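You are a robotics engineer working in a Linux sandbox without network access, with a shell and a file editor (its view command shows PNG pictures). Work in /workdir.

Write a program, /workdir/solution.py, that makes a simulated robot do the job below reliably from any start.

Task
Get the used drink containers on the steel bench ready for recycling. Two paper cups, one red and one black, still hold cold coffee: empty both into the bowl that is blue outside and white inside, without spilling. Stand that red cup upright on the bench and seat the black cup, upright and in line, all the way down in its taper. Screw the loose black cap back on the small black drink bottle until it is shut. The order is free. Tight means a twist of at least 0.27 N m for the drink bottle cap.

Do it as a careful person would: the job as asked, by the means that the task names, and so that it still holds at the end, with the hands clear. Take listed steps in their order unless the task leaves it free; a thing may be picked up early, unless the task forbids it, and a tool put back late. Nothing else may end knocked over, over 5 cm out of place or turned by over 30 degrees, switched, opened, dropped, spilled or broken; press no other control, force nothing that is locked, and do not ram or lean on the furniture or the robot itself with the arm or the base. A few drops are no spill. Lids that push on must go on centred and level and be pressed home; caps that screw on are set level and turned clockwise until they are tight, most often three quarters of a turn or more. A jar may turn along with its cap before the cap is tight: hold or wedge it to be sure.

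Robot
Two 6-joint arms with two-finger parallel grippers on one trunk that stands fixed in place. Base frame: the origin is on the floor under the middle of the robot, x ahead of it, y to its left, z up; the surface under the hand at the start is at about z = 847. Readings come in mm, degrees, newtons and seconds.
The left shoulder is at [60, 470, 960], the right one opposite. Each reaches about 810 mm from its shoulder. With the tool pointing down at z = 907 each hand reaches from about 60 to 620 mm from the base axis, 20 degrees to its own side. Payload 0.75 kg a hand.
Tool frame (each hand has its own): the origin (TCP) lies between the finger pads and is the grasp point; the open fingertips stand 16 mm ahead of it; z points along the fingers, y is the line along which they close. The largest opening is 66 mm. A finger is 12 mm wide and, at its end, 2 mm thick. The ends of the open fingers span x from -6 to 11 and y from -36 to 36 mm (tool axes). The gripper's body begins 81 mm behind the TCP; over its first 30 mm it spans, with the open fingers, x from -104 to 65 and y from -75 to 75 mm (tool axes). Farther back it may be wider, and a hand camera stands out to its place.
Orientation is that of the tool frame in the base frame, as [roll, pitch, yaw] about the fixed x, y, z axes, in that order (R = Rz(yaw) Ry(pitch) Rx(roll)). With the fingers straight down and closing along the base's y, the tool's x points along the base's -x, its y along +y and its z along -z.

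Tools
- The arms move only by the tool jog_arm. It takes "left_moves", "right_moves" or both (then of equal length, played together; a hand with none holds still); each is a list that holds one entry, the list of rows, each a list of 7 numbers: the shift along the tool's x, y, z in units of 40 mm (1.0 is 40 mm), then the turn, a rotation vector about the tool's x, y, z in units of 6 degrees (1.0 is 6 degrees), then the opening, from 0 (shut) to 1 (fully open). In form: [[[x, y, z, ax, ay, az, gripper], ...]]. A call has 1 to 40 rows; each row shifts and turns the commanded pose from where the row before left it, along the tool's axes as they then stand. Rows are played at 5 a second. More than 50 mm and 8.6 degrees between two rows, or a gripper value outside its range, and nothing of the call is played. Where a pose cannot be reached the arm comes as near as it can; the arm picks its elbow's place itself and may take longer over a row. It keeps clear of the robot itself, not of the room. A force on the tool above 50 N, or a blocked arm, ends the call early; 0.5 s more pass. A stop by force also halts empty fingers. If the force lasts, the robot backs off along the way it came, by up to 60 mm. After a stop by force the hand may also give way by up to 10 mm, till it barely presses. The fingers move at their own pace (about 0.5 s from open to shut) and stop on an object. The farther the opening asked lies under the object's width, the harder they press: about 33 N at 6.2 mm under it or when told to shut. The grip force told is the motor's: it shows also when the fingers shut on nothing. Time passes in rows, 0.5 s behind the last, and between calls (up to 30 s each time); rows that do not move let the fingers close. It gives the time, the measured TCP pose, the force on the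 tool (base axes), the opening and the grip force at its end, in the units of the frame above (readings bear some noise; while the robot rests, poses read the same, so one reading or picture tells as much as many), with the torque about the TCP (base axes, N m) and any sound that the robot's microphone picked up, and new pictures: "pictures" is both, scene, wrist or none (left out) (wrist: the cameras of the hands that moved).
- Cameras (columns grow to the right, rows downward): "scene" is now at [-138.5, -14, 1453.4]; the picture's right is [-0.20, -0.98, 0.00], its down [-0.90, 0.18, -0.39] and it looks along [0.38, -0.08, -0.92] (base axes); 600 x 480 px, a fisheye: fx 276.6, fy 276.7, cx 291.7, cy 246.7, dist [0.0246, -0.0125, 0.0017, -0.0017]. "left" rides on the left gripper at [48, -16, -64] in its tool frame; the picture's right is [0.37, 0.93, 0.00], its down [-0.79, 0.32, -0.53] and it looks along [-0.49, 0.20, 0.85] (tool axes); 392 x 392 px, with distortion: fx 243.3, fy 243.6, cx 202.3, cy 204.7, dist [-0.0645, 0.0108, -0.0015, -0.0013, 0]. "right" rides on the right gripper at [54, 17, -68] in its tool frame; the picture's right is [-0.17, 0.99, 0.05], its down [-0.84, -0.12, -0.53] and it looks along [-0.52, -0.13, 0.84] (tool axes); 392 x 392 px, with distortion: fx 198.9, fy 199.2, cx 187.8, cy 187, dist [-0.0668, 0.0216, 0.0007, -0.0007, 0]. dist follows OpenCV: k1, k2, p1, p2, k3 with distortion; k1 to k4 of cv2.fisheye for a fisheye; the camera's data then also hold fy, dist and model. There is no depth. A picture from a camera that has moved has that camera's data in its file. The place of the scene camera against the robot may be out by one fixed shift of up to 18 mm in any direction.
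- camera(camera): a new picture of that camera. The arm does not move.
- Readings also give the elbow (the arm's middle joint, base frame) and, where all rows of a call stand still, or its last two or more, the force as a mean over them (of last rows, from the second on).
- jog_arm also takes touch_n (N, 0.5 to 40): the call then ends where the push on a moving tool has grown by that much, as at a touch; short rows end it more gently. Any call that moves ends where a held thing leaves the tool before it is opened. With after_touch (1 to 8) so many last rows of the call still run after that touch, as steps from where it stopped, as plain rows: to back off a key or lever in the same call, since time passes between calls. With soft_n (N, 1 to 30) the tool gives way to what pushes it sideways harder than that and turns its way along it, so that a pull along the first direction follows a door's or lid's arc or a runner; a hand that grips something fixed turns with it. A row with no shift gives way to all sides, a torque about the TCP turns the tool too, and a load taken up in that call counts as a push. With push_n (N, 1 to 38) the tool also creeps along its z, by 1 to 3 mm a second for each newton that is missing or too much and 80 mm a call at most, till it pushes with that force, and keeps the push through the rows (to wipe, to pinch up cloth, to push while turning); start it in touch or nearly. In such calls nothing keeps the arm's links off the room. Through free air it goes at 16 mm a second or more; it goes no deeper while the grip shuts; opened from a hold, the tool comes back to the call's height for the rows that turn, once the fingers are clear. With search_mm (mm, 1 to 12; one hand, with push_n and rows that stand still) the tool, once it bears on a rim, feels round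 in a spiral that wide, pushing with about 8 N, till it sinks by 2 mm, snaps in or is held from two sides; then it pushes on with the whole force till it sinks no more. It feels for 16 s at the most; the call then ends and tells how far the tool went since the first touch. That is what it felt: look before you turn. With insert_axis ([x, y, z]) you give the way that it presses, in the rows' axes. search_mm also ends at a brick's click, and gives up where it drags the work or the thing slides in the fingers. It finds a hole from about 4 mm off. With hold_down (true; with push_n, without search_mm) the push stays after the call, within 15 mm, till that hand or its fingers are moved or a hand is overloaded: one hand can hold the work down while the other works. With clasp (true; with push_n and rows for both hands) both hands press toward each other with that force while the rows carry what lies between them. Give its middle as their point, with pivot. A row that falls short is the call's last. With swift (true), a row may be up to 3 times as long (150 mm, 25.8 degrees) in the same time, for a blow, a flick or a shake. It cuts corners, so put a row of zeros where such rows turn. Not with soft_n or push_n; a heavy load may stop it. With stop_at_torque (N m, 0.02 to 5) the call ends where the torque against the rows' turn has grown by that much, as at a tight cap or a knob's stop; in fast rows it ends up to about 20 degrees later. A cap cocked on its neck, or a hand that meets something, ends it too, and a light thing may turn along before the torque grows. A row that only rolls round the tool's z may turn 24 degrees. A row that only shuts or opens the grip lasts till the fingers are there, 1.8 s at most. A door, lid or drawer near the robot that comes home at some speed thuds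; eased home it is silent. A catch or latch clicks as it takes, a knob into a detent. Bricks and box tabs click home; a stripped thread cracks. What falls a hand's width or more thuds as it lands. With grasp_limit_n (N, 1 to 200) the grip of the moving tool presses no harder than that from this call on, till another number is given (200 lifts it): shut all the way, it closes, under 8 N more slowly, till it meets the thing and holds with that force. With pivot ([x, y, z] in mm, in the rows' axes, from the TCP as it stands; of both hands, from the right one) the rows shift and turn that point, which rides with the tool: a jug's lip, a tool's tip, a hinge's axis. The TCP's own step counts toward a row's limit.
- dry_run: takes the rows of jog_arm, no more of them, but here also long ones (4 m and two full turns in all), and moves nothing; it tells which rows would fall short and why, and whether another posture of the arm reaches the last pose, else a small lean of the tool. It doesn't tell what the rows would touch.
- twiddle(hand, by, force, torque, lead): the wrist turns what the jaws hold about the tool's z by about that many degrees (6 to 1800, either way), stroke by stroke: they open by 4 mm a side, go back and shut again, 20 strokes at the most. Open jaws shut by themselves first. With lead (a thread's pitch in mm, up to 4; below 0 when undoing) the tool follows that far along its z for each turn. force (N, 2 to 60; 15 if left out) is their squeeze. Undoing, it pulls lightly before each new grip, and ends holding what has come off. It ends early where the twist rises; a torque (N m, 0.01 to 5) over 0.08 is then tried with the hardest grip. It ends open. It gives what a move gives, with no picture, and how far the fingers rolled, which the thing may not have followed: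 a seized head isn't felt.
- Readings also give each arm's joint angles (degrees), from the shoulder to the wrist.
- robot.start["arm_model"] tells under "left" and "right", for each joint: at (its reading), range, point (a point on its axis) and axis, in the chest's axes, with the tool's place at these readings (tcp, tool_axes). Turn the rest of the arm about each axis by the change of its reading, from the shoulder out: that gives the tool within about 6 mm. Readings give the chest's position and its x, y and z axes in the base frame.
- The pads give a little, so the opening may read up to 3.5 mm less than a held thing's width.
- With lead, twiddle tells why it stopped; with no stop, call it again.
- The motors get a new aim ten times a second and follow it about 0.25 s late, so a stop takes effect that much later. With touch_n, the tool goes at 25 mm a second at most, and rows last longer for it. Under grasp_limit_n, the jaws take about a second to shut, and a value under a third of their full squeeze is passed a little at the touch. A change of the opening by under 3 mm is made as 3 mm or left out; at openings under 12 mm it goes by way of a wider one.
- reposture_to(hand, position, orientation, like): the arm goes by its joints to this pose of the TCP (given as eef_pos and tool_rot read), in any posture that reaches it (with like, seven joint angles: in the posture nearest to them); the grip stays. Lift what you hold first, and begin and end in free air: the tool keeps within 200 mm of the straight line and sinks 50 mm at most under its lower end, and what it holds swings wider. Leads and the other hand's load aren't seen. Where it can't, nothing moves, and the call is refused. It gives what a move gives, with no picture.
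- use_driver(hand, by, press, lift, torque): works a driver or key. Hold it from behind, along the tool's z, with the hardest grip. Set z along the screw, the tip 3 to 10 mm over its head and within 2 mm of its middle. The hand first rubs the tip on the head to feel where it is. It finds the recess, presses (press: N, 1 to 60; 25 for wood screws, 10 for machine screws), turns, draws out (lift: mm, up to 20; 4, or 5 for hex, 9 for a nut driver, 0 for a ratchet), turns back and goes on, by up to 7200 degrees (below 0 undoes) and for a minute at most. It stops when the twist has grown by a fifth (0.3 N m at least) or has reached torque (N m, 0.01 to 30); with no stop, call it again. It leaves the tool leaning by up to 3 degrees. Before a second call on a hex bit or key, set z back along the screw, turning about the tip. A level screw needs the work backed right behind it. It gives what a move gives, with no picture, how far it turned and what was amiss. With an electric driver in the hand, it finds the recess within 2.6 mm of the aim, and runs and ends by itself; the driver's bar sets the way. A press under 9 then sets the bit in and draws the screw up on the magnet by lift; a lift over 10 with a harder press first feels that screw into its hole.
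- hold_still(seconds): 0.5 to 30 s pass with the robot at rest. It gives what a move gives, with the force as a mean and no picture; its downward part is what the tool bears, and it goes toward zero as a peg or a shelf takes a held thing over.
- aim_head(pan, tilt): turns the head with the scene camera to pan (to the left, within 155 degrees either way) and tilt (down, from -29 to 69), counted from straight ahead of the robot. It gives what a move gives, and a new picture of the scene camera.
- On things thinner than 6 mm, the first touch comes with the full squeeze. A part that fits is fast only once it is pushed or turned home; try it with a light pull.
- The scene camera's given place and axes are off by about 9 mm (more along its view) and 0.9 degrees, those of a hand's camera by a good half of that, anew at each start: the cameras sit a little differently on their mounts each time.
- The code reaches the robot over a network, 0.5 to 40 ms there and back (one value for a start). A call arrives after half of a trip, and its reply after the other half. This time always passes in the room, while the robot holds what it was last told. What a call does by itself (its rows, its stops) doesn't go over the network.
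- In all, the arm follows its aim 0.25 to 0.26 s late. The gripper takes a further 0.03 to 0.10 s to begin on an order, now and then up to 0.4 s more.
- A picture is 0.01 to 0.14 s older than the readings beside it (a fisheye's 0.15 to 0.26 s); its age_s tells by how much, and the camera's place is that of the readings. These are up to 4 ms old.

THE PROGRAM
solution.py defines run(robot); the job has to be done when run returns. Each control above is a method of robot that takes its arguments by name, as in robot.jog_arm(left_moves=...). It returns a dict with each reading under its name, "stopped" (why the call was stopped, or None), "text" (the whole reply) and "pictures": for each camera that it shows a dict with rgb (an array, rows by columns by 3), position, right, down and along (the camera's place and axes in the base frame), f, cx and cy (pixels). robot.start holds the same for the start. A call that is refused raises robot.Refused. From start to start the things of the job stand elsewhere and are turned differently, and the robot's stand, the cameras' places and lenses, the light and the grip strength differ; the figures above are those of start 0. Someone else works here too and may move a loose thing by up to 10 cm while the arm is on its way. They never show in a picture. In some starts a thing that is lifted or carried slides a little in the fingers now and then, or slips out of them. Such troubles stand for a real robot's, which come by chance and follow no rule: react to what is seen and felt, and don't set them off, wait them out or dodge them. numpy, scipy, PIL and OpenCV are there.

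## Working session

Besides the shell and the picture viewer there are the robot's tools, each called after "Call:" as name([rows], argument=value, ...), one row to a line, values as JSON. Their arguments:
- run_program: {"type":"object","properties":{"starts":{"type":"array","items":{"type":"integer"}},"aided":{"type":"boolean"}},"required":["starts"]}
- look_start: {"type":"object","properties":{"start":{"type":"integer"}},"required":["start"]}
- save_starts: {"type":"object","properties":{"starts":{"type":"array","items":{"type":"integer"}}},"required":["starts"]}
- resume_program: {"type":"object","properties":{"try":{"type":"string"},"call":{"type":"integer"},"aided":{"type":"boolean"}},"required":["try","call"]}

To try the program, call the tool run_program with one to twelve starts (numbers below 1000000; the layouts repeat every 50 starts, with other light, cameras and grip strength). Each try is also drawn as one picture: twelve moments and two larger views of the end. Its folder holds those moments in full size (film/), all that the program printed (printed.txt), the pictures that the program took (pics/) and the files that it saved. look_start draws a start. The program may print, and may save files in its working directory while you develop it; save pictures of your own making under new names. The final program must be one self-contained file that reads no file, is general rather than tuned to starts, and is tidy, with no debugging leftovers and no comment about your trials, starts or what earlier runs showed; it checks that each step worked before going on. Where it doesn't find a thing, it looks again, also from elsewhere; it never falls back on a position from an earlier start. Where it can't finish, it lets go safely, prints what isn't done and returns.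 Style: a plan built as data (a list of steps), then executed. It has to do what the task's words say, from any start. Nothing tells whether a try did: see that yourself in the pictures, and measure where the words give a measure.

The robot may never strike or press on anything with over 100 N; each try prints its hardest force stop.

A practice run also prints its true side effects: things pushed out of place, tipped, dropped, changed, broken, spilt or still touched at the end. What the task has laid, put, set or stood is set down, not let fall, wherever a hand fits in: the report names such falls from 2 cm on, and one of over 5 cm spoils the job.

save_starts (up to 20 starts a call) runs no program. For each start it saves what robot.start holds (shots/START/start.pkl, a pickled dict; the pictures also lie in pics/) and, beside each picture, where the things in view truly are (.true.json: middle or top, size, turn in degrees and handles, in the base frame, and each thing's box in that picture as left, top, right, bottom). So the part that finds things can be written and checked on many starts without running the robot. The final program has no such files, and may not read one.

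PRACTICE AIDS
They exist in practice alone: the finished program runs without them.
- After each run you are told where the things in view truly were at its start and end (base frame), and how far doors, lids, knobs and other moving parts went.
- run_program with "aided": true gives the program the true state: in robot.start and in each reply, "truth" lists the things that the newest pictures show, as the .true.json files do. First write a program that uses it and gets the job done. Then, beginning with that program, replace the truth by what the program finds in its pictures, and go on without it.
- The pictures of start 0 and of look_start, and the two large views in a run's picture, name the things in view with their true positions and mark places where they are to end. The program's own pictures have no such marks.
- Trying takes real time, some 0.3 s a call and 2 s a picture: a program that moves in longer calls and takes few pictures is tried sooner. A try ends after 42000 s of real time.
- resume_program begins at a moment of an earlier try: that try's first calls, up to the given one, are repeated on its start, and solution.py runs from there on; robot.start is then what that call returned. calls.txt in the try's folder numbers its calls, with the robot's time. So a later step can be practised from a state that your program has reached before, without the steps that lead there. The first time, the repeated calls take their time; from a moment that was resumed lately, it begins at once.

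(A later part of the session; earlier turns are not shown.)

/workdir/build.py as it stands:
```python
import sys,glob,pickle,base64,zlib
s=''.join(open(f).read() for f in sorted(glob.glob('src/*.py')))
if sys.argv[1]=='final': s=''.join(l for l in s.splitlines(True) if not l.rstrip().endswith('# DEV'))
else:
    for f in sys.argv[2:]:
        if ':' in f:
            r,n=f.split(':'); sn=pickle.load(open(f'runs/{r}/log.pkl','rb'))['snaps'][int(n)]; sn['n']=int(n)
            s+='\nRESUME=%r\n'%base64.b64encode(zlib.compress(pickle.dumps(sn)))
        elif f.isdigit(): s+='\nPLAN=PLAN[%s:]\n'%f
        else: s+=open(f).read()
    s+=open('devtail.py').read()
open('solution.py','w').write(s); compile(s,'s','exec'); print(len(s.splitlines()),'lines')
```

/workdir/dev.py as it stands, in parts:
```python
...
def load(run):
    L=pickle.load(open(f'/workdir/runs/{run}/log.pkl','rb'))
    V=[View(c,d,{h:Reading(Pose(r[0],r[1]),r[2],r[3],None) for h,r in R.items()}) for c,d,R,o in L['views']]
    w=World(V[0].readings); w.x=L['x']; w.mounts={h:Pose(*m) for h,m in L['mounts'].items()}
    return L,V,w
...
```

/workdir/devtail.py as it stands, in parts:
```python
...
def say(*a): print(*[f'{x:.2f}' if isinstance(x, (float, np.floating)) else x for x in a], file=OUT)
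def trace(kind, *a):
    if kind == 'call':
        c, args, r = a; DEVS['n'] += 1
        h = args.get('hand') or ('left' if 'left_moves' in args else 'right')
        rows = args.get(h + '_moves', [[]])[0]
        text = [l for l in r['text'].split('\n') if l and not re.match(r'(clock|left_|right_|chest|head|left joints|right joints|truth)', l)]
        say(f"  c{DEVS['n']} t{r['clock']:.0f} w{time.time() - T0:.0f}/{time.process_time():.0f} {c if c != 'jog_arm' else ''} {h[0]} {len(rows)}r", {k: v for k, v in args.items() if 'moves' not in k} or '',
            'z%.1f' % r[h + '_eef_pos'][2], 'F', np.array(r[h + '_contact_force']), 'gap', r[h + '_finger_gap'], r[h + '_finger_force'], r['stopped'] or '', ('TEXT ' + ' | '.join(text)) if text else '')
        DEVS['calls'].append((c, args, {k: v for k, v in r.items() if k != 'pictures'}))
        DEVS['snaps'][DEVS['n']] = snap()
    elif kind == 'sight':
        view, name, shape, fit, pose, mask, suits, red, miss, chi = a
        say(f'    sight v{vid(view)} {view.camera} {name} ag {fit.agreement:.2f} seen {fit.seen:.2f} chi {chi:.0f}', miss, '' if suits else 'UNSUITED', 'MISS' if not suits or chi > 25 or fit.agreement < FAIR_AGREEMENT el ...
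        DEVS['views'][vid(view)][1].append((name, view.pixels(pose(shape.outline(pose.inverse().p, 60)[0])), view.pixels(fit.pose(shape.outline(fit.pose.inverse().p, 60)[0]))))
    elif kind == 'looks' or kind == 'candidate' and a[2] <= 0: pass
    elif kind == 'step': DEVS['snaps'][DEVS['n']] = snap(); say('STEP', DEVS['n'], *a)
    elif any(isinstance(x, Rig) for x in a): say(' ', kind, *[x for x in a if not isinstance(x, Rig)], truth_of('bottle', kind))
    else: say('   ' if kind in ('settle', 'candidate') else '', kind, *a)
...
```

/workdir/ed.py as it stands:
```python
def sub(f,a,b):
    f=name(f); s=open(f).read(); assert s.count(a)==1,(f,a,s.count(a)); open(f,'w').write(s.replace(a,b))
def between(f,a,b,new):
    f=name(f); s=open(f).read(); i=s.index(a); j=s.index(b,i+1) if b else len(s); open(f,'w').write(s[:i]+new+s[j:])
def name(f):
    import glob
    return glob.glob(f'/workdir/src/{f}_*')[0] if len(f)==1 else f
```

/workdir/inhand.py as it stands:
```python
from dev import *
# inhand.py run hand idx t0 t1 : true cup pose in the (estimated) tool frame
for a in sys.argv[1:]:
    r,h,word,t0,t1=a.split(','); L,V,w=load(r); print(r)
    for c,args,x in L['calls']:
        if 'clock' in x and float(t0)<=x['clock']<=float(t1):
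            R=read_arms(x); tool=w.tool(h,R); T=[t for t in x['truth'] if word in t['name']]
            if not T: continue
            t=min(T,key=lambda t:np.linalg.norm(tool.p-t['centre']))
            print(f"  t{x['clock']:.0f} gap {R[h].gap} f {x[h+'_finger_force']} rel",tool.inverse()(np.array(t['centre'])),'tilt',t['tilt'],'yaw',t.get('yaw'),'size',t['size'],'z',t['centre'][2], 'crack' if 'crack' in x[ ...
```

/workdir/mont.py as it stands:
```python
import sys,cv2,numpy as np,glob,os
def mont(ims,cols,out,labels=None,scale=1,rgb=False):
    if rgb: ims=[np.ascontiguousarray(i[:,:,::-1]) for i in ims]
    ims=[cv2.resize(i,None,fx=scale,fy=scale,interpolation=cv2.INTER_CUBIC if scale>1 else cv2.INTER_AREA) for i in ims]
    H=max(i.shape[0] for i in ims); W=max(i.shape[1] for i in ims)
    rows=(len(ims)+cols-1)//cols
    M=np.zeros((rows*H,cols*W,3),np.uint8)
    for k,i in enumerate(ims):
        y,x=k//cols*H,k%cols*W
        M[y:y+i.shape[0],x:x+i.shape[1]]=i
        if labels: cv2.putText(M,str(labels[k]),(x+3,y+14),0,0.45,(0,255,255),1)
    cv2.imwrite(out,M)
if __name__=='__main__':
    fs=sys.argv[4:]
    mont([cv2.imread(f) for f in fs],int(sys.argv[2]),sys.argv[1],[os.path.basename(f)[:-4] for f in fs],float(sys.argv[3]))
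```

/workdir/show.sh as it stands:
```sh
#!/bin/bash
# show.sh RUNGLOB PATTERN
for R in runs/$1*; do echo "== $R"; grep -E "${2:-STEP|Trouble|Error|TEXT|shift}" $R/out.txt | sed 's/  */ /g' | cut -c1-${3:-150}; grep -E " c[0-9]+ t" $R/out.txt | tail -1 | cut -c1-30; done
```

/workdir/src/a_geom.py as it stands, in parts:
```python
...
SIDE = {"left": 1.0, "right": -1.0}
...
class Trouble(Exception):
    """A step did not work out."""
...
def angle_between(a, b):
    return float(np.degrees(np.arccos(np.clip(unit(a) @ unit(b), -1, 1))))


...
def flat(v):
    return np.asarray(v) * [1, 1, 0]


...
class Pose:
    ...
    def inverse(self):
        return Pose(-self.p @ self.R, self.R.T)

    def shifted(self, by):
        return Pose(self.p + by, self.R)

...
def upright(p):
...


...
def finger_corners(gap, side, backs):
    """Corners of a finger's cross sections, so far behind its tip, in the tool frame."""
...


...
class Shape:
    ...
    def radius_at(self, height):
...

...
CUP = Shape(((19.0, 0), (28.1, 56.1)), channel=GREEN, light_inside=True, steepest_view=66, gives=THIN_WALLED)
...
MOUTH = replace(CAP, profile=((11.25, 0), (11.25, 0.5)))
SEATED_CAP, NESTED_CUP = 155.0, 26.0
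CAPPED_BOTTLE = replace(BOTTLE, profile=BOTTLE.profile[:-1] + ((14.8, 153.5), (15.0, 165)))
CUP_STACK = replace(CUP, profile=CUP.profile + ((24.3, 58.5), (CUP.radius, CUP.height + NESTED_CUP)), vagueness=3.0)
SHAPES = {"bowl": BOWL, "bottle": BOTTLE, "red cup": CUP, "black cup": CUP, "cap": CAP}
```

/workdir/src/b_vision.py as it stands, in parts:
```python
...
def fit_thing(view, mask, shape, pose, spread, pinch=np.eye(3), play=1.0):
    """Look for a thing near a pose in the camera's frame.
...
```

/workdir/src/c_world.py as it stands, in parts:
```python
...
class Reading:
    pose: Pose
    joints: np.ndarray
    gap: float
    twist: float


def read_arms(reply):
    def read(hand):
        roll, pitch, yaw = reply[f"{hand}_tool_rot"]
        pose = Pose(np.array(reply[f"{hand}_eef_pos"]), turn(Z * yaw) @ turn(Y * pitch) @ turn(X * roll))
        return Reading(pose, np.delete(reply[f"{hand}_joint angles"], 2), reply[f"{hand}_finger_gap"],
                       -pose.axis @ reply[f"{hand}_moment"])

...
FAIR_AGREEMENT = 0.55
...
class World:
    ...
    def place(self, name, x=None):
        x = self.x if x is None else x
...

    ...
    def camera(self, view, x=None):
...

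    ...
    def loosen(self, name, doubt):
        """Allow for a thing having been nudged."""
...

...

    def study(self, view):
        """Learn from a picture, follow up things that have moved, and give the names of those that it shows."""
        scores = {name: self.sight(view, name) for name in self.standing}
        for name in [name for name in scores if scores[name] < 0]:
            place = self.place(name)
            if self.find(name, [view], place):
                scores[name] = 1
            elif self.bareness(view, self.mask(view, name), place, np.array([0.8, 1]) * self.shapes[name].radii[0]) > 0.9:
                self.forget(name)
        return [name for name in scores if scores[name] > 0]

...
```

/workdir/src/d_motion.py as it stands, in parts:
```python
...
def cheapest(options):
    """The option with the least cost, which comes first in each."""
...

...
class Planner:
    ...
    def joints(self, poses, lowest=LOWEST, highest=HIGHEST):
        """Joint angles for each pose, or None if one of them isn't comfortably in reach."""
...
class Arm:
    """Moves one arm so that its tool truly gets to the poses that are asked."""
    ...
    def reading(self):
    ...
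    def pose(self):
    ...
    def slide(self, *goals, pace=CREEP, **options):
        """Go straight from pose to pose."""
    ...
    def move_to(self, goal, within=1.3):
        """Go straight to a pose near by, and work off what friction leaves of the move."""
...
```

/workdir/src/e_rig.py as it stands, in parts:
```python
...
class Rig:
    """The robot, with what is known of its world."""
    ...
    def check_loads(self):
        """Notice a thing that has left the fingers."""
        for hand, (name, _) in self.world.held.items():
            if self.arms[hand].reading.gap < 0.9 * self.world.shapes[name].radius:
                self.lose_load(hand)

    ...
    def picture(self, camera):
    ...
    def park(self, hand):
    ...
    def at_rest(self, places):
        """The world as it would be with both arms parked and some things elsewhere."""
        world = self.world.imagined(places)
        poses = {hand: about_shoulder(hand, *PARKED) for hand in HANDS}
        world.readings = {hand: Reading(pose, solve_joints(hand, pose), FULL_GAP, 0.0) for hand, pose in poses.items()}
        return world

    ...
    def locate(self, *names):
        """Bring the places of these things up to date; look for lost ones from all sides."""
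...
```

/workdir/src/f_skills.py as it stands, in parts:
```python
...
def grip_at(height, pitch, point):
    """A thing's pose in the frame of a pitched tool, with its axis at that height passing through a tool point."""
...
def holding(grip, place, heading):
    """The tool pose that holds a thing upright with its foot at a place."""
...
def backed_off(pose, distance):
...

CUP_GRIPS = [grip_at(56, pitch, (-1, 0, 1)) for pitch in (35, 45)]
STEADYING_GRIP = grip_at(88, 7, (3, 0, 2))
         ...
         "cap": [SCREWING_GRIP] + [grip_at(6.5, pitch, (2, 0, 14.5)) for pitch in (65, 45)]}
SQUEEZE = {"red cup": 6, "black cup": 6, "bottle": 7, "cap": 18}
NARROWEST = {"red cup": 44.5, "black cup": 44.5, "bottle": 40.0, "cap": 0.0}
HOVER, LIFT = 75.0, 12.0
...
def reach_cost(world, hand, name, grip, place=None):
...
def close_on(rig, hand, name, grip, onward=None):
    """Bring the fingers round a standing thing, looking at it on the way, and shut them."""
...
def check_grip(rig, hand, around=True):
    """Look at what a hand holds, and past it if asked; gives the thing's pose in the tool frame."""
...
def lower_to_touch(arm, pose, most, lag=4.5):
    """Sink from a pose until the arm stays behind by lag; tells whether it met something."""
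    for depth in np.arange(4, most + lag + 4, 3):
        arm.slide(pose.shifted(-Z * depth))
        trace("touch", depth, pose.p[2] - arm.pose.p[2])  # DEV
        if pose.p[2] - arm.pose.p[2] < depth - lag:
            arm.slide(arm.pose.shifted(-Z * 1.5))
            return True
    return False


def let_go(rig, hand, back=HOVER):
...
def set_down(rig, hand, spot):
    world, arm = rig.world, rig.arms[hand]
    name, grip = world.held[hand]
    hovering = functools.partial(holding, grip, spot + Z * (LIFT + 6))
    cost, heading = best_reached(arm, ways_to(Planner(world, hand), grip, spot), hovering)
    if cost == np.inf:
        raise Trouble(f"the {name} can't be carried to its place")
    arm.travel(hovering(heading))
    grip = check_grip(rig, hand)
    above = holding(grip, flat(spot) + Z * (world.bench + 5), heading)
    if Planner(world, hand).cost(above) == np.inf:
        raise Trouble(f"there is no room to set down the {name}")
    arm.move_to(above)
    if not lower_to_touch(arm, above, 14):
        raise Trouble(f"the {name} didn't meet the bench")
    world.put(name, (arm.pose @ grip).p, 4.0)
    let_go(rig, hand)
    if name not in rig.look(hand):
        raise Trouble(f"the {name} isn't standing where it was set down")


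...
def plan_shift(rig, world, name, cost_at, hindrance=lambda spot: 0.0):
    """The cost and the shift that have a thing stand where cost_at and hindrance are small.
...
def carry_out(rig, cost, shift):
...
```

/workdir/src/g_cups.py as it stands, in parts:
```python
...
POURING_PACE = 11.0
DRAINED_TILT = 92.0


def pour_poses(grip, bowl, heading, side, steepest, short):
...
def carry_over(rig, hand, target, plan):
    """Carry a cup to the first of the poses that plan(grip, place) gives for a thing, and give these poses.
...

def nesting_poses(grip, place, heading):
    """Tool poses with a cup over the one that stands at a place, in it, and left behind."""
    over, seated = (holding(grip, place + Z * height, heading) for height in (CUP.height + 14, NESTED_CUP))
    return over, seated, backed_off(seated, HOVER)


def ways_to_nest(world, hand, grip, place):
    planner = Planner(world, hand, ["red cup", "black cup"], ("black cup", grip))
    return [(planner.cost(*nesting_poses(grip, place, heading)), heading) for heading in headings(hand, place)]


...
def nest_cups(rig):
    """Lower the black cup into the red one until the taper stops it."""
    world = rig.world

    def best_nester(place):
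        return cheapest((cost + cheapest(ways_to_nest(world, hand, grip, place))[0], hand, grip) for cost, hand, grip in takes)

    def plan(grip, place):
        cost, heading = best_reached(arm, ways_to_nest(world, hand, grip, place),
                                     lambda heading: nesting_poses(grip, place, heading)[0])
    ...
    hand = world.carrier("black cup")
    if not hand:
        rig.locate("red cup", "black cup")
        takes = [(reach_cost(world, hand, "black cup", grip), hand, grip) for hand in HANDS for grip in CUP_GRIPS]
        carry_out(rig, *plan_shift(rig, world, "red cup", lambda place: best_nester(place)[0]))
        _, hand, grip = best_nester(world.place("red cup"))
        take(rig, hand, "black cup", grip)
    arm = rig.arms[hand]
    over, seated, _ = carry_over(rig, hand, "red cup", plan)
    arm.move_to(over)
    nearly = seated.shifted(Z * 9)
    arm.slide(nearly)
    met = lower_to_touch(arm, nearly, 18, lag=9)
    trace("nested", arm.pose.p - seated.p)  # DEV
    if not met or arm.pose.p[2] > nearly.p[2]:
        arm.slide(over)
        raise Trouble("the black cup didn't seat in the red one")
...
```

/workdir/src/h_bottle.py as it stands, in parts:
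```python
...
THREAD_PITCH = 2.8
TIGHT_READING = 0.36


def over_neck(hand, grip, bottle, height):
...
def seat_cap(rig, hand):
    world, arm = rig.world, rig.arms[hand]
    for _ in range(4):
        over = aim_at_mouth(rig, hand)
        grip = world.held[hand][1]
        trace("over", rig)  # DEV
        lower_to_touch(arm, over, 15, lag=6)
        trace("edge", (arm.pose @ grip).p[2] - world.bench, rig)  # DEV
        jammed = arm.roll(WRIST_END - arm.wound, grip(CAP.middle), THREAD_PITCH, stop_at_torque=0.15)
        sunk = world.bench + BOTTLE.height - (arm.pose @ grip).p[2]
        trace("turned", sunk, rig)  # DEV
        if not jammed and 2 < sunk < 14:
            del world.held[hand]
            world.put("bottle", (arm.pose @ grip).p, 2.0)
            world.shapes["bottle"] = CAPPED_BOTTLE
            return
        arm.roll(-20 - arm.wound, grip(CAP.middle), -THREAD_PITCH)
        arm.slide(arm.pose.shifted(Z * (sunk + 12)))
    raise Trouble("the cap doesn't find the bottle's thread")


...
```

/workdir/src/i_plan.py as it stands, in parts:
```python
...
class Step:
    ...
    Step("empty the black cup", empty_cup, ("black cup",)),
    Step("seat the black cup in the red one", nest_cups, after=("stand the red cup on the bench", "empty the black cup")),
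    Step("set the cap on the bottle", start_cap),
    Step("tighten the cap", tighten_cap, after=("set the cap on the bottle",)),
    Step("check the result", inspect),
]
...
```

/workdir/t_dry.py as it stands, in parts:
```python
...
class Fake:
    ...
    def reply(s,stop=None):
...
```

```bash
cd /workdir
for R in runs/028*; do echo "$R: $(grep -E '^ touch' $R/out.txt | awk '{printf "%s:%.1f ", $2,$3}')"; done; python3 inhand.py 028_start6,left,paper,105,115 028_start5,right,paper,103,115 | sed 's/size \[.*\]//'; grep -E -A1 "^ touch|settle" runs/028_start6/out.txt | grep " c[0-9]" | tail -9 | cut -c1-90
```

```text
runs/028_start11: 4.00:4.6 7.00:7.0 10.00:8.1 13.00:8.7 16.00:9.6 
runs/028_start14: 4.00:3.3 7.00:5.7 10.00:5.7 13.00:9.2 16.00:9.4 
runs/028_start2: 4.00:4.3 7.00:5.4 10.00:8.3 13.00:12.0 16.00:14.4 19.00:16.2 22.00:19.1 
runs/028_start21: 4.00:2.1 7.00:4.9 10.00:5.2 
runs/028_start22: 4.00:4.3 7.00:5.8 10.00:6.7 13.00:11.3 16.00:15.7 19.00:17.2 22.00:19.3 
runs/028_start31: 4.00:4.7 7.00:5.4 10.00:9.0 13.00:12.4 16.00:14.6 19.00:16.6 22.00:19.1 
runs/028_start32: 4.00:1.9 7.00:5.0 10.00:5.5 13.00:7.6 
runs/028_start5: 4.00:3.2 7.00:5.9 10.00:6.6 13.00:10.2 16.00:14.7 19.00:17.0 22.00:19.7 
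runs/028_start6: 4.00:2.9 7.00:5.7 10.00:6.6 13.00:13.2 16.00:13.8 19.00:17.1 22.00:18.8 
runs/028_start7: 4.00:3.0 7.00:4.5 10.00:5.2 
028_start6
  t106 gap 42.4 f 4.2 rel [9.6 4.2 5.5] tilt 0 yaw -170.0  z 905.0 
  t108 gap 42.4 f 4.7 rel [10.1  4.3  5.2] tilt 1 yaw -170.0  z 892.0 
  t109 gap 42.4 f 3.8 rel [10.2  4.2  5.4] tilt 1 yaw -170.0  z 888.0 
  t109 gap 42.4 f 3.9 rel [10.4  4.8  5.4] tilt 1 yaw -170.0  z 885.0 
  t110 gap 42.4 f 4.2 rel [9.4 5.0 5.1] tilt 0 yaw -171.0  z 885.0 
  t112 gap 39.5 f 3.4 rel [ 6.0  4.2 -0.9] tilt 1 yaw -180.0  z 885.0 
  t112 gap 39.5 f 3.8 rel [ 5.5  4.5 -1.1] tilt 1 yaw 180.0  z 885.0 
  t113 gap 39.0 f 3.1 rel [ 2.9  4.8 -3.2] tilt 1 yaw 179.0  z 885.0 
  t114 gap 39.3 f 3.2 rel [ 1.7  4.7 -4.4] tilt 1 yaw 178.0  z 885.0 
028_start5
  t106 gap 41.8 f 3.9 rel [ 7.1  1.9 12.3] tilt 2 yaw 150.0  z 902.0 
  t107 gap 41.8 f 4.0 rel [ 6.8  2.2 12.7] tilt 2 yaw 150.0  z 890.0 
  t108 gap 41.8 f 3.9 rel [ 7.4  1.6 12.1] tilt 2 yaw 149.0  z 887.0 
  t108 gap 41.6 f 3.6 rel [ 8.1  1.8 11.7] tilt 1 yaw 150.0  z 884.0 
  t109 gap 41.6 f 3.6 rel [ 8.2  1.7 10.7] tilt 0 yaw 151.0  z 884.0 
  t110 gap 41.6 f 3.0 rel [6.1 1.7 7.8] tilt 1 yaw 153.0  z 884.0 
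  t112 gap 40.0 f 3.1 rel [2.7 1.5 4.7] tilt 1 yaw 154.0  z 884.0 
  t112 gap 40.0 f 3.6 rel [1.0 2.0 3.2] tilt 1 yaw 155.0  z 884.0 
  t113 gap 40.0 f 2.3 rel [-1.0  0.7  1.4] tilt 1 yaw 155.0  z 884.0 
  c28 picture v12 left
  c30 t55 w67/12  l 2r {'grasp_limit_n': 5} z891.0 F [-1.7 13.9  0.9] gap 45.80 3.40  
  c46 t109 w1408/28  l 1r  z894.0 F [ 0.8 -3.6  7.3] gap 42.40 3.80  
  c47 t109 w1416/28  l 1r  z891.2 F [-0.3 -4.7  6.3] gap 42.40 3.90  
  c48 t110 w1423/28  l 1r  z890.3 F [ 1.2 -4.5  7.8] gap 42.40 4.20  
  c49 t112 w1442/28  l 2r  z883.8 F [ 0.7 -2.4  4.5] gap 39.50 3.40  
  c50 t112 w1450/28  l 1r  z883.3 F [ 0.3 -2.2  7.9] gap 39.50 3.80  
  c51 t113 w1459/28  l 1r  z880.0 F [ 0.5 -3.2  7.9] gap 39.00 3.10  
  c52 t114 w1467/28  l 1r  z878.4 F [ 0.3 -4.3  7.0] gap 39.30 3.20  
```

```bash
cd /workdir && for s in 3 4 9; do grep -A12 "STEP.*check the result" runs/021_start$s/out.txt | grep -E "sight|final" | cut -c1-110;  grep -E "nested|stack seen|edge|turned|twist|over |regrip" runs/021_start$s/out.txt | sed 's/  */ /g; s/TRUE cap-bottle//; s/est err.*//' | cut -c1-100; done; for R in runs/021* runs/028*; do echo -n "$R:"; awk '/STEP.*empty the red/{f=1} f&&/candidate/{print $2,$3,$4,$5}' $R/out.txt | head -3 | tr '\n' ';'; done
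```

```text
    sight v57 scene bowl ag 0.86 seen 1.00 chi 3 [-3.2 -4.9  0.8  5.0 -0.5  0.5]  
    sight v57 scene bottle ag 0.89 seen 1.00 chi 0 [-0.2  1.0  0.8 -0.5  0.0 -0.1]  
    sight v57 scene red cup ag 0.55 seen 1.00 chi 0 [ 0.1  1.1  1.1  0.0  0.3 -0.4]  
 final ['bowl', 'bottle', 'red cup']
 nested [ 1.9 -1.1 -7.6]
 stack seen ['bowl', 'bottle', 'red cup']
 over v51  [ 0.0 0.0 93.0] yaw 72.0 60.0 tilt 0 0 
 edge 157.85 v52  [ 0.0 -1.0 81.0] yaw 73.0 60.0 tilt 1 1 
 turned 4.19 v53  [-1.0 -2.0 80.0] yaw 73.0 -94.0 tilt 1 2 
 regrip v54  [ 1.0 -2.0 80.0] yaw 72.0 -92.0 tilt 1 1 
 twist 53.60 0.01 43.60 v55  [ 0.0 0.0 79.0] yaw 73.0 60.0 tilt 0 0 
 twist 54.50 0.39 43.60 v56  [ 0.0 0.0 79.0] yaw 73.0 60.0 tilt 0 0 
    sight v57 scene bowl ag 0.88 seen 1.00 chi 1 [ 0.4 -1.5  0.8  3.8  0.2 -0.3]  
    sight v57 scene bottle ag 0.85 seen 1.00 chi 0 [-0.9 -1.4  1.1 -0.2  0.3 -0.4]  
 final ['bowl', 'bottle']
 nested [ 2.2 -1.6 -8.4]
 stack seen ['bowl', 'bottle', 'red cup', 'cap']
 over v51  [ 0.0 0.0 94.0] yaw 14.0 -74.0 tilt 0 0 
 edge 156.62 v52  [ 0.0 0.0 81.0] yaw 14.0 -74.0 tilt 0 1 
 turned 5.79 v53  [-1.0 -2.0 80.0] yaw 14.0 129.0 tilt 2 2 
 regrip v54  [ 1.0 -1.0 80.0] yaw 14.0 130.0 tilt 1 1 
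 twist 49.90 0.07 43.20 v55  [-1.0 0.0 79.0] yaw 14.0 -74.0 tilt 1 1 
 twist 51.00 0.49 43.20 v56  [-1.0 0.0 79.0] yaw 14.0 -76.0 tilt 1 1 
    sight v64 scene bowl ag 0.89 seen 1.00 chi 2 [-0.1 -2.9 -1.9  4.5 -0.4  0.5]  
    sight v64 scene bottle ag 0.81 seen 1.00 chi 3 [ 0.3 -2.2  2.1 -2.7  0.4 -0.5]  
    sight v64 scene red cup ag 0.48 seen 0.78 chi 12 [-3.6  7.1 -1.0 -9.1 -1.4  1.4]  MISS
 final ['bowl', 'bottle']
 nested [ 2.7 -2.0 -9.7]
 stack seen ['bowl', 'bottle', 'red cup', 'cap']
 over v57  [-1.0 0.0 93.0] yaw -35.0 -18.0 tilt 1 0 
 edge 156.56 v58  [-1.0 1.0 81.0] yaw -35.0 -18.0 tilt 1 1 
 turned 6.39 v59  [-2.0 1.0 80.0] yaw -35.0 -169.0 tilt 2 2 
 regrip v60  [ 0.0 1.0 80.0] yaw -35.0 -169.0 tilt 1 1 
 twist 56.10 -0.12 41.10 v61  [ 0.0 1.0 79.0] yaw -37.0 -19.0 tilt 0 0 
 twist 57.20 0.36 41.00 v62  [ 0.0 1.0 79.0] yaw -37.0 -20.0 tilt 0 0 
 twist 60.20 0.44 41.20 v63  [ 0.0 1.0 79.0] yaw -39.0 -23.0 tilt 1 0 
runs/021_start11:runs/021_start2:red cup [449.3 46.9;bowl [547.7 12.7 857.9];runs/021_start22:bottle [ 638.3 -266.7;bottle [ 607.3 -248.8;bottle [ 551.4 -214.1;runs/021_start3:bowl [505.9 153.3 854.5];bowl [505.3 146.9 855.0];runs/021_start4:runs/021_start5:cap [ 465.3 -159.0;bowl [554.5 -61.4 856.6];bowl [542.0 -56.8 856.6];runs/021_start6:runs/021_start9:cap [ 513.4 -104.0;bottle [ 780.3 -289.1;bottle [ 750.9 -223.4;runs/028_start11:runs/028_start14:runs/028_start2:bowl [546.2 6.5 855.8];bowl [547.7 24.1 855.8];bowl [544.8 21.3 855.9];runs/028_start21:runs/028_start22:runs/028_start31:runs/028_start32:runs/028_start5:runs/028_start6:runs/028_start7:
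```

```bash
cd /workdir && cat > twists.py <<'E'
from dev import *
for r in sorted(sum([glob.glob(f'runs/{a}*') for a in sys.argv[1:]],[])):
    L=pickle.load(open(r+'/log.pkl','rb')); C=[c for c in L['calls'] if 'clock' in c[2]]; h=None; o=[]
    for c,a,x in C:
        if 'stop_at_torque' in a and not h: h='left' if 'left_moves' in a else 'right'
        if h and h+'_moves' in a:
            rows=np.array(a[h+'_moves'][0]); R=read_arms(x)[h]; T=[t for t in x.get('truth',[]) if 'drink' in t['name']]
            if np.abs(rows[:,3:5]).max()<1e-6 and abs(rows[:,5].sum())>.3: o.append(f"{rows[:,5].sum()*6:.0f}>{-SIDE[h]*R.joints[5]:.0f}:{R.twist:.2f}"+(f"({(T[0]['yaw']-T[1]['yaw'])%360:.0f})" if len(T)==2 else ''))
    if h: print(r[5:],h[0],' '.join(o[:14]))
E
python3 twists.py 020 021 016 015
```

```text
015_start20 r 30>-134:0.05(267) 30>-104:0.03(297) 30>-74:0.06(328) 10>-64:0.05(338) 10>-54:0.04(347) 10>-44:0.06(357) 10>-34:0.11(7) 10>-24:0.07(17) 10>-14:0.08(27) 10>-4:0.06(37) 10>6:0.12(47) 10>15:0.18(57) 10>25:0.21(67) 10>35:0.44(72)
016_start1 r 304>-36:-0.01(342) 304>-147:-0.16(260) 3>-145:0.06(256) 8>-144:0.03 8>-144:0.01
016_start27 r 304>149:0.05(177) -293>-144:-0.05(178) 244>-84:-0.16(231) 4>-82:0.35(233) 4>-79:0.63(234)
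016_start8 l 304>150:0.02(288) 304>151:0.03(293) 304>149:0.05(342)
020_start35 r 155>155:0.05(87) -310>-154:0.02(87) 270>52:-0.13(291) 3>53:0.38(292)
021_start3 r 154>155:0.06(167) -310>-155:0.02(166) 270>54:0.01(13) 3>54:0.39(13)
021_start4 r 157>154:0.06(245) -310>-154:-0.01(245) 270>50:0.07(88) 3>51:0.49(90)
021_start9 l 152>154:0.05(134) -310>-154:-0.02(135) 270>56:-0.12(342) 3>57:0.36(343) 3>60:0.44(344)
```

```bash
cd /workdir
python3 - <<'E'
from ed import *
sub('c',"""    gap: float
    twist: float
""","""    gap: float
    squeeze: float = 0.0
    twist: float = 0.0
""")
sub('c',"""                       -pose.axis @ reply[f"{hand}_moment"])""","""                       reply[f"{hand}_finger_force"], -pose.axis @ reply[f"{hand}_moment"])""")
sub('e',"FULL_GAP, 0.0)","FULL_GAP)")
sub('e',"""            if self.arms[hand].reading.gap < 0.9 * self.world.shapes[name].radius:
""","""            reading = self.arms[hand].reading
            if reading.gap < 1.1 * self.world.shapes[name].radius or reading.squeeze < 0.7:
""")
sub('f',"CUP_GRIPS = [grip_at(56, pitch, (-1, 0, 1)) for pitch in (35, 45)]","CUP_GRIPS = [grip_at(44, pitch, (0, 0, -3)) for pitch in (35, 45)]")
sub('f','SQUEEZE = {"red cup": 6, "black cup": 6,','SQUEEZE = {"red cup": 5, "black cup": 5,')
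sub('f','"red cup": 44.5, "black cup": 44.5,','"red cup": 0.0, "black cup": 0.0,')
sub('f','''    """Sink from a pose until the arm stays behind by lag; tells whether it met something."""
    for depth in np.arange(4, most + lag + 4, 3):''','''    """Sink from a pose by so much at most; tells whether something held the arm back by lag before that."""
    for depth in np.arange(4, most + 1, 3):''')
sub('f',"""    if not lower_to_touch(arm, above, 14):
        raise Trouble(f"the {name} didn't meet the bench")
""","""    lower_to_touch(arm, above, 10)
""")
sub('h',"lower_to_touch(arm, over, 15, lag=6)","lower_to_touch(arm, over, 22, lag=6)")
between('g',"def nesting_poses","def ways_to_nest",'''def nesting_poses(grip, place, heading):
    """Tool poses with a cup over the one at a place, as deep in it as the fingertips allow, and left behind."""
    fingertips = grip.inverse()(finger_corners(0, 1, [0]))[:, 2].min()
    over, inside = (holding(grip, place + Z * height, heading)
                    for height in (CUP.height + 14, max(CUP.height + 5 - fingertips, NESTED_CUP)))
    return over, inside, backed_off(inside, HOVER)


''')
sub('g','"""Lower the black cup into the red one until the taper stops it."""','"""Lower the black cup into the red one, and leave it there."""')
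between('g',"    over, seated, _ = carry_over",None,'''    over, inside, _ = carry_over(rig, hand, "red cup", plan)
    arm.move_to(over)
    arm.slide(inside)
    trace("nested", arm.pose.p - inside.p)  # DEV
    if (arm.pose @ check_grip(rig, hand, around=False)).p[2] > world.bench + CUP.height - 8:
        arm.slide(arm.pose.shifted(Z * 20))
        raise Trouble("the black cup didn't go into the red one")
    world.shapes["red cup"] = CUP_STACK
    world.loosen("red cup", 3.0)
    let_go(rig, hand)


def press_cup_home(rig):
    """Take the upper cup by its rim, push it down until the fingers slide, and measure how it sits."""
    world = rig.world
    cost, hand, grip = cheapest((reach_cost(world, hand, "red cup", grip)
                                 + np.linalg.norm(rig.arms[hand].pose.p - world.place("red cup")) / 100, hand, grip)
                                for hand in HANDS for grip in PRESSING_GRIPS)
    arm = rig.arms[hand]
    trace("sits", world.sight_upper_cup(rig.picture(hand)), rig)  # DEV
    close_on(rig, hand, "red cup", grip)
    lower_to_touch(arm, arm.pose, 4)
    let_go(rig, hand)
    view = rig.picture(hand)
    upper = "red cup" in world.study(view) and world.sight_upper_cup(view)
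    trace("sits", upper, rig)  # DEV
    if not upper or upper.p[2] > NESTED_CUP + 9 or angle_between(upper.axis, Z) > 9:
        raise Trouble("the black cup isn't seen to sit right down in the red one")
    rig.park(hand)
''')
sub('g',"DRAINED_TILT = 92.0\n","DRAINED_TILT = 92.0\nPRESSING_GRIPS = [grip_at(NESTED_CUP + 56, pitch, (0, 0, 0)) for pitch in (35, 45)]\n")
sub('c',"    def study(self, view):",'''    def sight_upper_cup(self, view):
        """The pose of the upper cup of the stack against the foot of the lower one; None if it isn't seen."""
        foot = self.camera(view).inverse() @ upright(self.place("red cup"))
        mask = self.mask(view, "red cup", self.place("red cup") + CUP_STACK.middle)
        fit = fit_thing(view, mask, UPPER_CUP, foot @ upright(Z * (NESTED_CUP + HIDDEN_PART)), np.eye(3) * 9)
        trace("sight", view, "upper", UPPER_CUP, fit, foot @ upright(Z * (NESTED_CUP + HIDDEN_PART)), None, True, 0, 0, 0)  # DEV
        return foot.inverse() @ fit.pose @ upright(-Z * HIDDEN_PART) if fit.agreement > FAIR_AGREEMENT else None

    def study(self, view):''')
sub('a',"SEATED_CAP, NESTED_CUP = 155.0, 26.0","SEATED_CAP, NESTED_CUP, HIDDEN_PART = 155.0, 27.0, 31.0")
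sub('a','SHAPES = {','UPPER_CUP = replace(CUP, profile=((CUP.radius_at(HIDDEN_PART), 0), (CUP.radius, CUP.height - HIDDEN_PART)))\nSHAPES = {')
sub('i','''    Step("seat the black cup in the red one", nest_cups, after=("stand the red cup on the bench", "empty the black cup")),
''','''    Step("put the black cup in the red one", nest_cups, after=("stand the red cup on the bench", "empty the black cup")),
    Step("press the black cup home", press_cup_home, after=("put the black cup in the red one",)),
''')
sub('i','''    Step("check the result", inspect),''','''    Step("stand the bottle near its old place", return_bottle),
    Step("check the result", inspect),''')
open(name('h'),'a').write('''

def return_bottle(rig):
    """Bring the bottle back if it had to be moved far."""
    def strayed(spot):
        return np.linalg.norm(flat(spot - rig.homes["bottle"])) / NEAR_ENOUGH

    for hand in HANDS:
        rig.park(hand)
    if strayed(rig.world.place("bottle")) > 1:
        rig.locate("bottle")
        carry_out(rig, *plan_shift(rig, rig.world, "bottle", lambda spot: strayed(spot) + 5 * (strayed(spot) > 0.9)))
''')
sub('h',"TIGHT_READING = 0.36\n","TIGHT_READING = 0.36\nNEAR_ENOUGH = 150.0\n")
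sub('devtail.py',"    elif any(isinstance(x, Rig)","""    elif kind == 'sits':
        T = [t for t in [c for c in DEVS['calls'] if 'clock' in c[2]][-1][2].get('truth', []) if 'paper' in t['name']]
        say(' sits', *((a[0].p, angle_between(a[0].axis, Z)) if a[0] else ['unseen']), *(('TRUE', np.subtract(T[1]['centre'], T[0]['centre']), T[0]['tilt'], T[1]['tilt']) if len(T) == 2 else ()))
    elif any(isinstance(x, Rig)""")
sub('dev.py',"r[3],None)","r[3])")
E
cat > exp_tail.py <<'E'

# quick version: no tilting, and stop at a crack
_pp = pour_poses
_slide = Arm.slide
def _s(self, *goals, **k): return _slide(self, *(goals[:2] if k.get('pace') == POURING_PACE else goals), **k)
Arm.slide = _s; DRAINED_TILT = 0
E
cat > abort_tail.py <<'E'

_call = Rig.call
def _c(self, control, **a):
    r = _call(self, control, **a)
    if 'crack' in r['text'] or r['clock'] > 750: raise SystemError
    return r
Rig.call = _c
E
python3 build.py dev exp_tail.py abort_tail.py
```

```text
1833 lines
```

Call:
run_program(starts=[52,59,60,62,63,65,66,67], aided=true)

```text
start 52: the program ran to its end; ended at 448 s after 335 calls; force stops 0; side effects: litter bottle tipped; litter bottle was pushed out of place; picture: runs/029_start52/film.png
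truly, at the start (base frame, mm): used paper cup middle [480.0, 131.0, 888.0], turned -131.0 degrees; used bowl middle [546.0, 9.0, 893.0], turned 122.0 degrees; steel bench top top [1023.0, 182.0, 859.0], turned -135.0 degrees; used paper cup middle [605.0, 222.0, 888.0], turned 5.0 degrees; empty drink bottle middle [455.0, -240.0, 940.0], turned -141.0 degrees; drink bottle cap middle [447.0, -66.0, 865.0], turned 169.0 degrees
truly, at the end (base frame, mm): used paper cup middle [479.0, 130.0, 888.0], turned -129.0 degrees; used bowl middle [551.0, 10.0, 893.0], turned 123.0 degrees; steel bench top top [1023.0, 182.0, 859.0], turned -135.0 degrees; used paper cup middle [479.0, 130.0, 916.0], turned -17.0 degrees; empty drink bottle middle [398.0, -49.0, 883.0], turned 20.0 degrees; dryer start button middle [548.0, -601.0, 1199.0], slid to -0.0 (shut 0.0, open 4.0); drink bottle cap middle [456.0, -253.0, 865.0], turned 85.0 degrees
truly, parts that move: dryer start button slides from 0 (shut) to 4 (open) mm: -0 at the start, -0 to -0 on the way, -0 at the end; steel bench drawer slides from 0 (shut) to 605 (open) mm: 0 at the start, 0 to 0 on the way, 0 at the end
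Trying to set the cap on the bottle: the bottle isn't standing where it was set down
Trying to set the cap on the bottle: the bottle keeps evading the left hand
Trying to set the cap on the bottle: the bottle keeps evading the left hand
Not done: set the cap on the bottle; tighten the cap

start 59: the program ran to its end; ended at 222 s after 158 calls; force stops 0; side effects: spilled 43 ml or g; something was spilt; picture: runs/029_start59/film.png
truly, at the start (base frame, mm): used paper cup middle [437.0, 59.0, 889.0], turned 104.0 degrees; used bowl middle [661.0, 136.0, 894.0], turned 160.0 degrees; steel bench top top [721.0, 500.0, 860.0], turned -87.0 degrees; used paper cup middle [426.0, 167.0, 889.0], turned -59.0 degrees; empty drink bottle middle [722.0, -173.0, 941.0], turned -76.0 degrees; drink bottle cap middle [515.0, -112.0, 866.0], turned -36.0 degrees
truly, at the end (base frame, mm): used paper cup middle [492.0, 31.0, 889.0], turned 93.0 degrees; used bowl middle [661.0, 136.0, 894.0], turned 160.0 degrees; steel bench top top [721.0, 500.0, 860.0], turned -87.0 degrees; empty drink bottle middle [722.0, -173.0, 941.0], turned -76.0 degrees
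truly, parts that move: steel bench drawer slides from 0 (shut) to 605 (open) mm: 0 at the start, 0 to 0 on the way, 0 at the end
Trying to press the black cup home: the red cup keeps evading the left hand
Trying to press the black cup home: the red cup keeps evading the left hand
Trying to press the black cup home: the red cup keeps evading the left hand
Trying to set the cap on the bottle: the things can't be brought within reach
Trying to set the cap on the bottle: the things can't be brought within reach
Trying to set the cap on the bottle: the things can't be brought within reach
Not done: press the black cup home; set the cap on the bottle; tighten the cap

start 60: the program ran to its end; ended at 462 s after 344 calls; force stops 0; side effects: litter cup tipped; litter cup tipped; spilled 74 ml or g; something was spilt; picture: runs/029_start60/film.png
truly, at the start (base frame, mm): used paper cup middle [308.0, -138.0, 872.0], turned -11.0 degrees; used bowl middle [556.0, -20.0, 876.0], turned -110.0 degrees; steel bench top top [658.0, 370.0, 842.0], turned -94.0 degrees; used paper cup middle [415.0, -19.0, 872.0], turned -2.0 degrees; empty drink bottle middle [588.0, -178.0, 923.0], turned -98.0 degrees; drink bottle cap middle [383.0, -207.0, 848.0], turned -60.0 degrees
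truly, at the end (base frame, mm): used bowl middle [556.0, -20.0, 876.0], turned -110.0 degrees; steel bench top top [658.0, 370.0, 842.0], turned -94.0 degrees; used paper cup middle [514.0, -926.0, 16.0], turned -19.0 degrees; empty drink bottle middle [581.0, -141.0, 923.0], turned -94.0 degrees
truly, parts that move: steel bench drawer slides from 0 (shut) to 605 (open) mm: 0 at the start, 0 to 0 on the way, 0 at the end; dryer start button slides from 0 (shut) to 4 (open) mm: -0 at the start, -0 to -0 on the way, -0 at the end
Trying to press the black cup home: the red cup keeps evading the right hand
Trying to press the black cup home: the red cup keeps evading the right hand
Trying to press the black cup home: the red cup keeps evading the right hand
Not done: press the black cup home

start 62: the program ran to its end; ended at 297 s after 212 calls; force stops 0; side effects: litter cup tipped; litter cup tipped; litter bottle tipped; litter bottle/cap tipped; spilled 69 ml or g; litter bottle was pushed out of place; picture: runs/029_start62/film.png
truly, at the start (base frame, mm): used paper cup middle [336.0, -66.0, 870.0], turned -152.0 degrees; used bowl middle [476.0, 53.0, 875.0], turned -94.0 degrees; steel bench top top [606.0, 523.0, 841.0], turned -86.0 degrees; used paper cup middle [345.0, 252.0, 870.0], turned 42.0 degrees; empty drink bottle middle [530.0, -171.0, 922.0], turned -7.0 degrees; drink bottle cap middle [398.0, -94.0, 847.0], turned -108.0 degrees
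truly, at the end (base frame, mm): used bowl middle [475.0, 54.0, 875.0], turned -94.0 degrees; steel bench top top [606.0, 523.0, 841.0], turned -86.0 degrees; used paper cup middle [509.0, 319.0, 864.0], turned 5.0 degrees; used fork middle [430.0, 432.0, 852.0], turned -60.0 degrees; used teaspoon middle [545.0, 368.0, 848.0], turned -82.0 degrees; drink bottle cap middle [528.0, 270.0, 847.0], turned -2.0 degrees; used teacup middle [639.0, 539.0, 876.0], turned -75.0 degrees
truly, parts that move: steel bench drawer slides from 0 (shut) to 605 (open) mm: 0 at the start, 0 to 0 on the way, 0 at the end
Trying to press the black cup home: the red cup keeps evading the left hand
Trying to press the black cup home: the red cup keeps evading the left hand
Trying to press the black cup home: the red cup keeps evading the left hand
Trying to set the cap on the bottle: the bottle is nowhere to be seen
Trying to set the cap on the bottle: the bottle is nowhere to be seen
Trying to set the cap on the bottle: the bottle is nowhere to be seen
Not done: press the black cup home; set the cap on the bottle; tighten the cap

start 63: the program ran to its end; ended at 445 s after 279 calls; force stops 0; side effects: litter cup tipped; litter cup tipped; spilled 74 ml or g; something was spilt; picture: runs/029_start63/film.png
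truly, at the start (base frame, mm): used paper cup middle [312.0, -62.0, 887.0], turned 83.0 degrees; used bowl middle [531.0, -49.0, 892.0], turned 83.0 degrees; steel bench top top [618.0, 431.0, 858.0], turned -87.0 degrees; used paper cup middle [334.0, 62.0, 887.0], turned 81.0 degrees; empty drink bottle middle [619.0, -241.0, 939.0], turned 1.0 degrees; drink bottle cap middle [390.0, -169.0, 864.0], turned -74.0 degrees; used fork middle [495.0, 288.0, 869.0], turned -72.0 degrees
truly, at the end (base frame, mm): used bowl middle [531.0, -49.0, 892.0], turned 83.0 degrees; steel bench top top [618.0, 431.0, 858.0], turned -87.0 degrees; empty drink bottle middle [619.0, -227.0, 939.0], turned -115.0 degrees; used fork middle [498.0, 289.0, 869.0], turned -71.0 degrees; drink bottle cap middle [619.0, -227.0, 1017.0], turned 1.0 degrees
truly, parts that move: steel bench drawer slides from 0 (shut) to 605 (open) mm: 0 at the start, 0 to 0 on the way, 0 at the end; dryer start button slides from 0 (shut) to 4 (open) mm: -0 at the start, -0 to -0 on the way, -0 at the end
Trying to press the black cup home: the red cup keeps evading the right hand
Trying to press the black cup home: the red cup keeps evading the right hand
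Trying to press the black cup home: the red cup keeps evading the right hand
Not done: press the black cup home

start 65: the program ran to its end; ended at 458 s after 344 calls; force stops 0; side effects: litter cup tipped; litter cup tipped; litter cup on the floor; spilled 75 ml or g; litter cup was dropped, not set down; something was spilt; picture: runs/029_start65/film.png
truly, at the start (base frame, mm): used paper cup middle [362.0, -140.0, 887.0], turned -159.0 degrees; used bowl middle [514.0, 55.0, 892.0], turned 99.0 degrees; steel bench top top [727.0, 402.0, 858.0], turned -96.0 degrees; used paper cup middle [355.0, 72.0, 887.0], turned 63.0 degrees; empty drink bottle middle [521.0, -251.0, 939.0], turned -59.0 degrees; drink bottle cap middle [437.0, -158.0, 864.0], turned -70.0 degrees
truly, at the end (base frame, mm): used bowl middle [514.0, 55.0, 892.0], turned 99.0 degrees; steel bench top top [727.0, 402.0, 858.0], turned -96.0 degrees; used paper cup middle [253.0, 172.0, 31.0], turned 128.0 degrees; empty drink bottle middle [525.0, -251.0, 939.0], turned -66.0 degrees; drink bottle cap middle [525.0, -251.0, 1017.0], turned -114.0 degrees
truly, parts that move: steel bench drawer slides from 0 (shut) to 605 (open) mm: 0 at the start, 0 to 0 on the way, 0 at the end
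Trying to press the black cup home: the red cup keeps evading the left hand
Trying to press the black cup home: the red cup keeps evading the right hand
Trying to press the black cup home: the red cup keeps evading the right hand
Not done: press the black cup home

start 66: the program ran to its end; ended at 495 s after 347 calls; force stops 0; side effects: litter cup tipped; litter cup tipped; spilled 75 ml or g; litter cup was dropped, not set down; something was spilt; picture: runs/029_start66/film.png
truly, at the start (base frame, mm): used paper cup middle [417.0, -89.0, 874.0], turned -69.0 degrees; used bowl middle [553.0, 11.0, 879.0], turned 22.0 degrees; steel bench top top [639.0, 407.0, 845.0], turned -89.0 degrees; used paper cup middle [387.0, 253.0, 874.0], turned 152.0 degrees; empty drink bottle middle [615.0, -149.0, 926.0], turned 68.0 degrees; drink bottle cap middle [413.0, -183.0, 851.0], turned -115.0 degrees
truly, at the end (base frame, mm): used paper cup middle [-175.0, 1787.0, 18.0], turned -95.0 degrees; used bowl middle [553.0, 11.0, 879.0], turned 22.0 degrees; steel bench top top [639.0, 407.0, 845.0], turned -89.0 degrees; empty drink bottle middle [619.0, -142.0, 926.0], turned 63.0 degrees; used fork middle [531.0, 306.0, 856.0], turned -53.0 degrees
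truly, parts that move: steel bench drawer slides from 0 (shut) to 605 (open) mm: 0 at the start, 0 to 0 on the way, 0 at the end; dryer start button slides from 0 (shut) to 4 (open) mm: -0 at the start, -0 to -0 on the way, -0 at the end
Trying to press the black cup home: the red cup keeps evading the left hand
Trying to press the black cup home: the red cup keeps evading the right hand
Trying to press the black cup home: the red cup keeps evading the right hand
Not done: press the black cup home

start 67: the program ran to its end; ended at 418 s after 289 calls; force stops 0; side effects: litter cup tipped; litter cup tipped; spilled 70 ml or g; used fork was pushed out of place; something was spilt; picture: runs/029_start67/film.png
truly, at the start (base frame, mm): used paper cup middle [282.0, -101.0, 885.0], turned -12.0 degrees; used bowl middle [512.0, 30.0, 889.0], turned -85.0 degrees; steel bench top top [634.0, 399.0, 855.0], turned -95.0 degrees; used paper cup middle [332.0, 12.0, 885.0], turned 0.0 degrees; empty drink bottle middle [490.0, -264.0, 936.0], turned 90.0 degrees; drink bottle cap middle [343.0, -178.0, 861.0], turned -123.0 degrees; used fork middle [487.0, 254.0, 866.0], turned -130.0 degrees
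truly, at the end (base frame, mm): used paper cup middle [401.0, -873.0, 29.0], turned 21.0 degrees; used bowl middle [513.0, 30.0, 889.0], turned -86.0 degrees; steel bench top top [634.0, 399.0, 855.0], turned -95.0 degrees; empty drink bottle middle [503.0, -267.0, 936.0], turned -150.0 degrees; drink bottle cap middle [503.0, -267.0, 1015.0], turned -141.0 degrees
truly, parts that move: steel bench drawer slides from 0 (shut) to 605 (open) mm: 0 at the start, 0 to 0 on the way, 0 at the end; dryer start button slides from 0 (shut) to 4 (open) mm: -0 at the start, -0 to -0 on the way, -0 at the end
Trying to press the black cup home: the red cup keeps evading the left hand
Trying to press the black cup home: the red cup keeps evading the left hand
Trying to press the black cup home: the red cup keeps evading the left hand
Not done: press the black cup home
```

```bash
cd /workdir; ./show.sh 029 "sits|nested|heard|Error|left the" 130
```

```text
== runs/029_start52
 nested [ 0.5 -0.2 2.1]
 sits [-4.4 6.4 26.0] 6.05 TRUE [ 0.0 0.0 28.0] 0 0
 sits [-1.4 6.3 25.8] 5.51 TRUE [ 0.0 0.0 28.0] 0 0
  c334 t448 w573/40 reposture_
== runs/029_start59
 nested [ 1.1 -0.9 6.6]
 c94 t168 w343/27 l 8r z995.0 F [ 19.8 -13.1 0.8] gap 65.90 0.00 TEXT heard: thud
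 sits unseen TRUE [545.0 166.0 526.0] 0 32
 sits unseen
 sits unseen
  c154 t220 w758/29 reposture_
== runs/029_start60
 nested [1.1 0.6 2.9]
 c98 t168 w318/23 r 8r z977.0 F [ 0.4 -1.8 -9.6] gap 66.10 0.10 TEXT heard: thud, thud, thud, thud
 sits unseen TRUE [1616.0 3100.0 -991.0] 147 82
 sits unseen TRUE [2035.0 3979.0 0.0] 83 83
 sits unseen TRUE [2035.0 3979.0 0.0] 83 83
  c343 t462 w1411/35 reposture
== runs/029_start62
 nested [-1.8 -2.3 0.7]
 c97 t169 w315/32 l 8r z976.0 F [ 4.6 -18.1 -2.5] gap 65.50 0.10 TEXT heard: thud, thud, thud, thud
 sits unseen TRUE [2094.0 1016.0 849.0] 82 83
 sits unseen TRUE [2097.0 1021.0 850.0] 83 83
 sits unseen TRUE [2097.0 1021.0 850.0] 83 83
  c210 t295 w1064/40 reposture
== runs/029_start63
 nested [1.7 0.9 1.6]
 c104 t190 w301/35 r 2r z937.2 F [5.6 2.7 4.9] gap 66.00 0.10 TEXT heard: thud
 c105 t192 w333/35 r 8r z989.2 F [-2.5 0.2 -9.0] gap 66.00 0.00 TEXT heard: thud, thud, thud, thud
 sits unseen TRUE [1873.0 -259.0 0.0] 82 83
 sits unseen
 sits unseen
  c278 t445 w1814/57 reposture
== runs/029_start65
 nested [-0.1 1.0 2.2]
 c103 t170 w303/23 l 8r z985.1 F [ 6.5 -20.3 -0.6] gap 66.00 0.00 TEXT heard: thud, thud
 sits unseen TRUE [ -131.0 -1182.0 -6.0] 180 82
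 sits unseen
 sits unseen
  c343 t458 w1127/36 reposture
== runs/029_start66
 nested [ 1.1 -1.9 0.9]
 c99 t166 w323/31 l 8r z975.3 F [ 14.7 -13.3 -1.4] gap 66.00 0.00 TEXT heard: thud, thud, thud, thud
 sits unseen TRUE [ 971.0 -4591.0 597.0] 82 82
 sits unseen TRUE [ 931.0 -4578.0 596.0] 83 83
 sits unseen
  c346 t494 w2609/56 reposture
== runs/029_start67
 nested [1.5 0.1 1.0]
 c99 t164 w240/26 l 2r z933.9 F [-2.3 5.4 -2.0] gap 65.80 0.10 TEXT heard: thud
 c100 t166 w331/26 l 8r z989.3 F [ 1.9 0.6 -8.5] gap 65.80 0.00 TEXT heard: thud, thud
 sits unseen TRUE [-1366.0 3008.0 0.0] 83 82
 sits unseen TRUE [-1365.0 3007.0 0.0] 83 83
 sits unseen TRUE [-1365.0 3007.0 0.0] 83 83
  c288 t418 w1853/41 reposture
```

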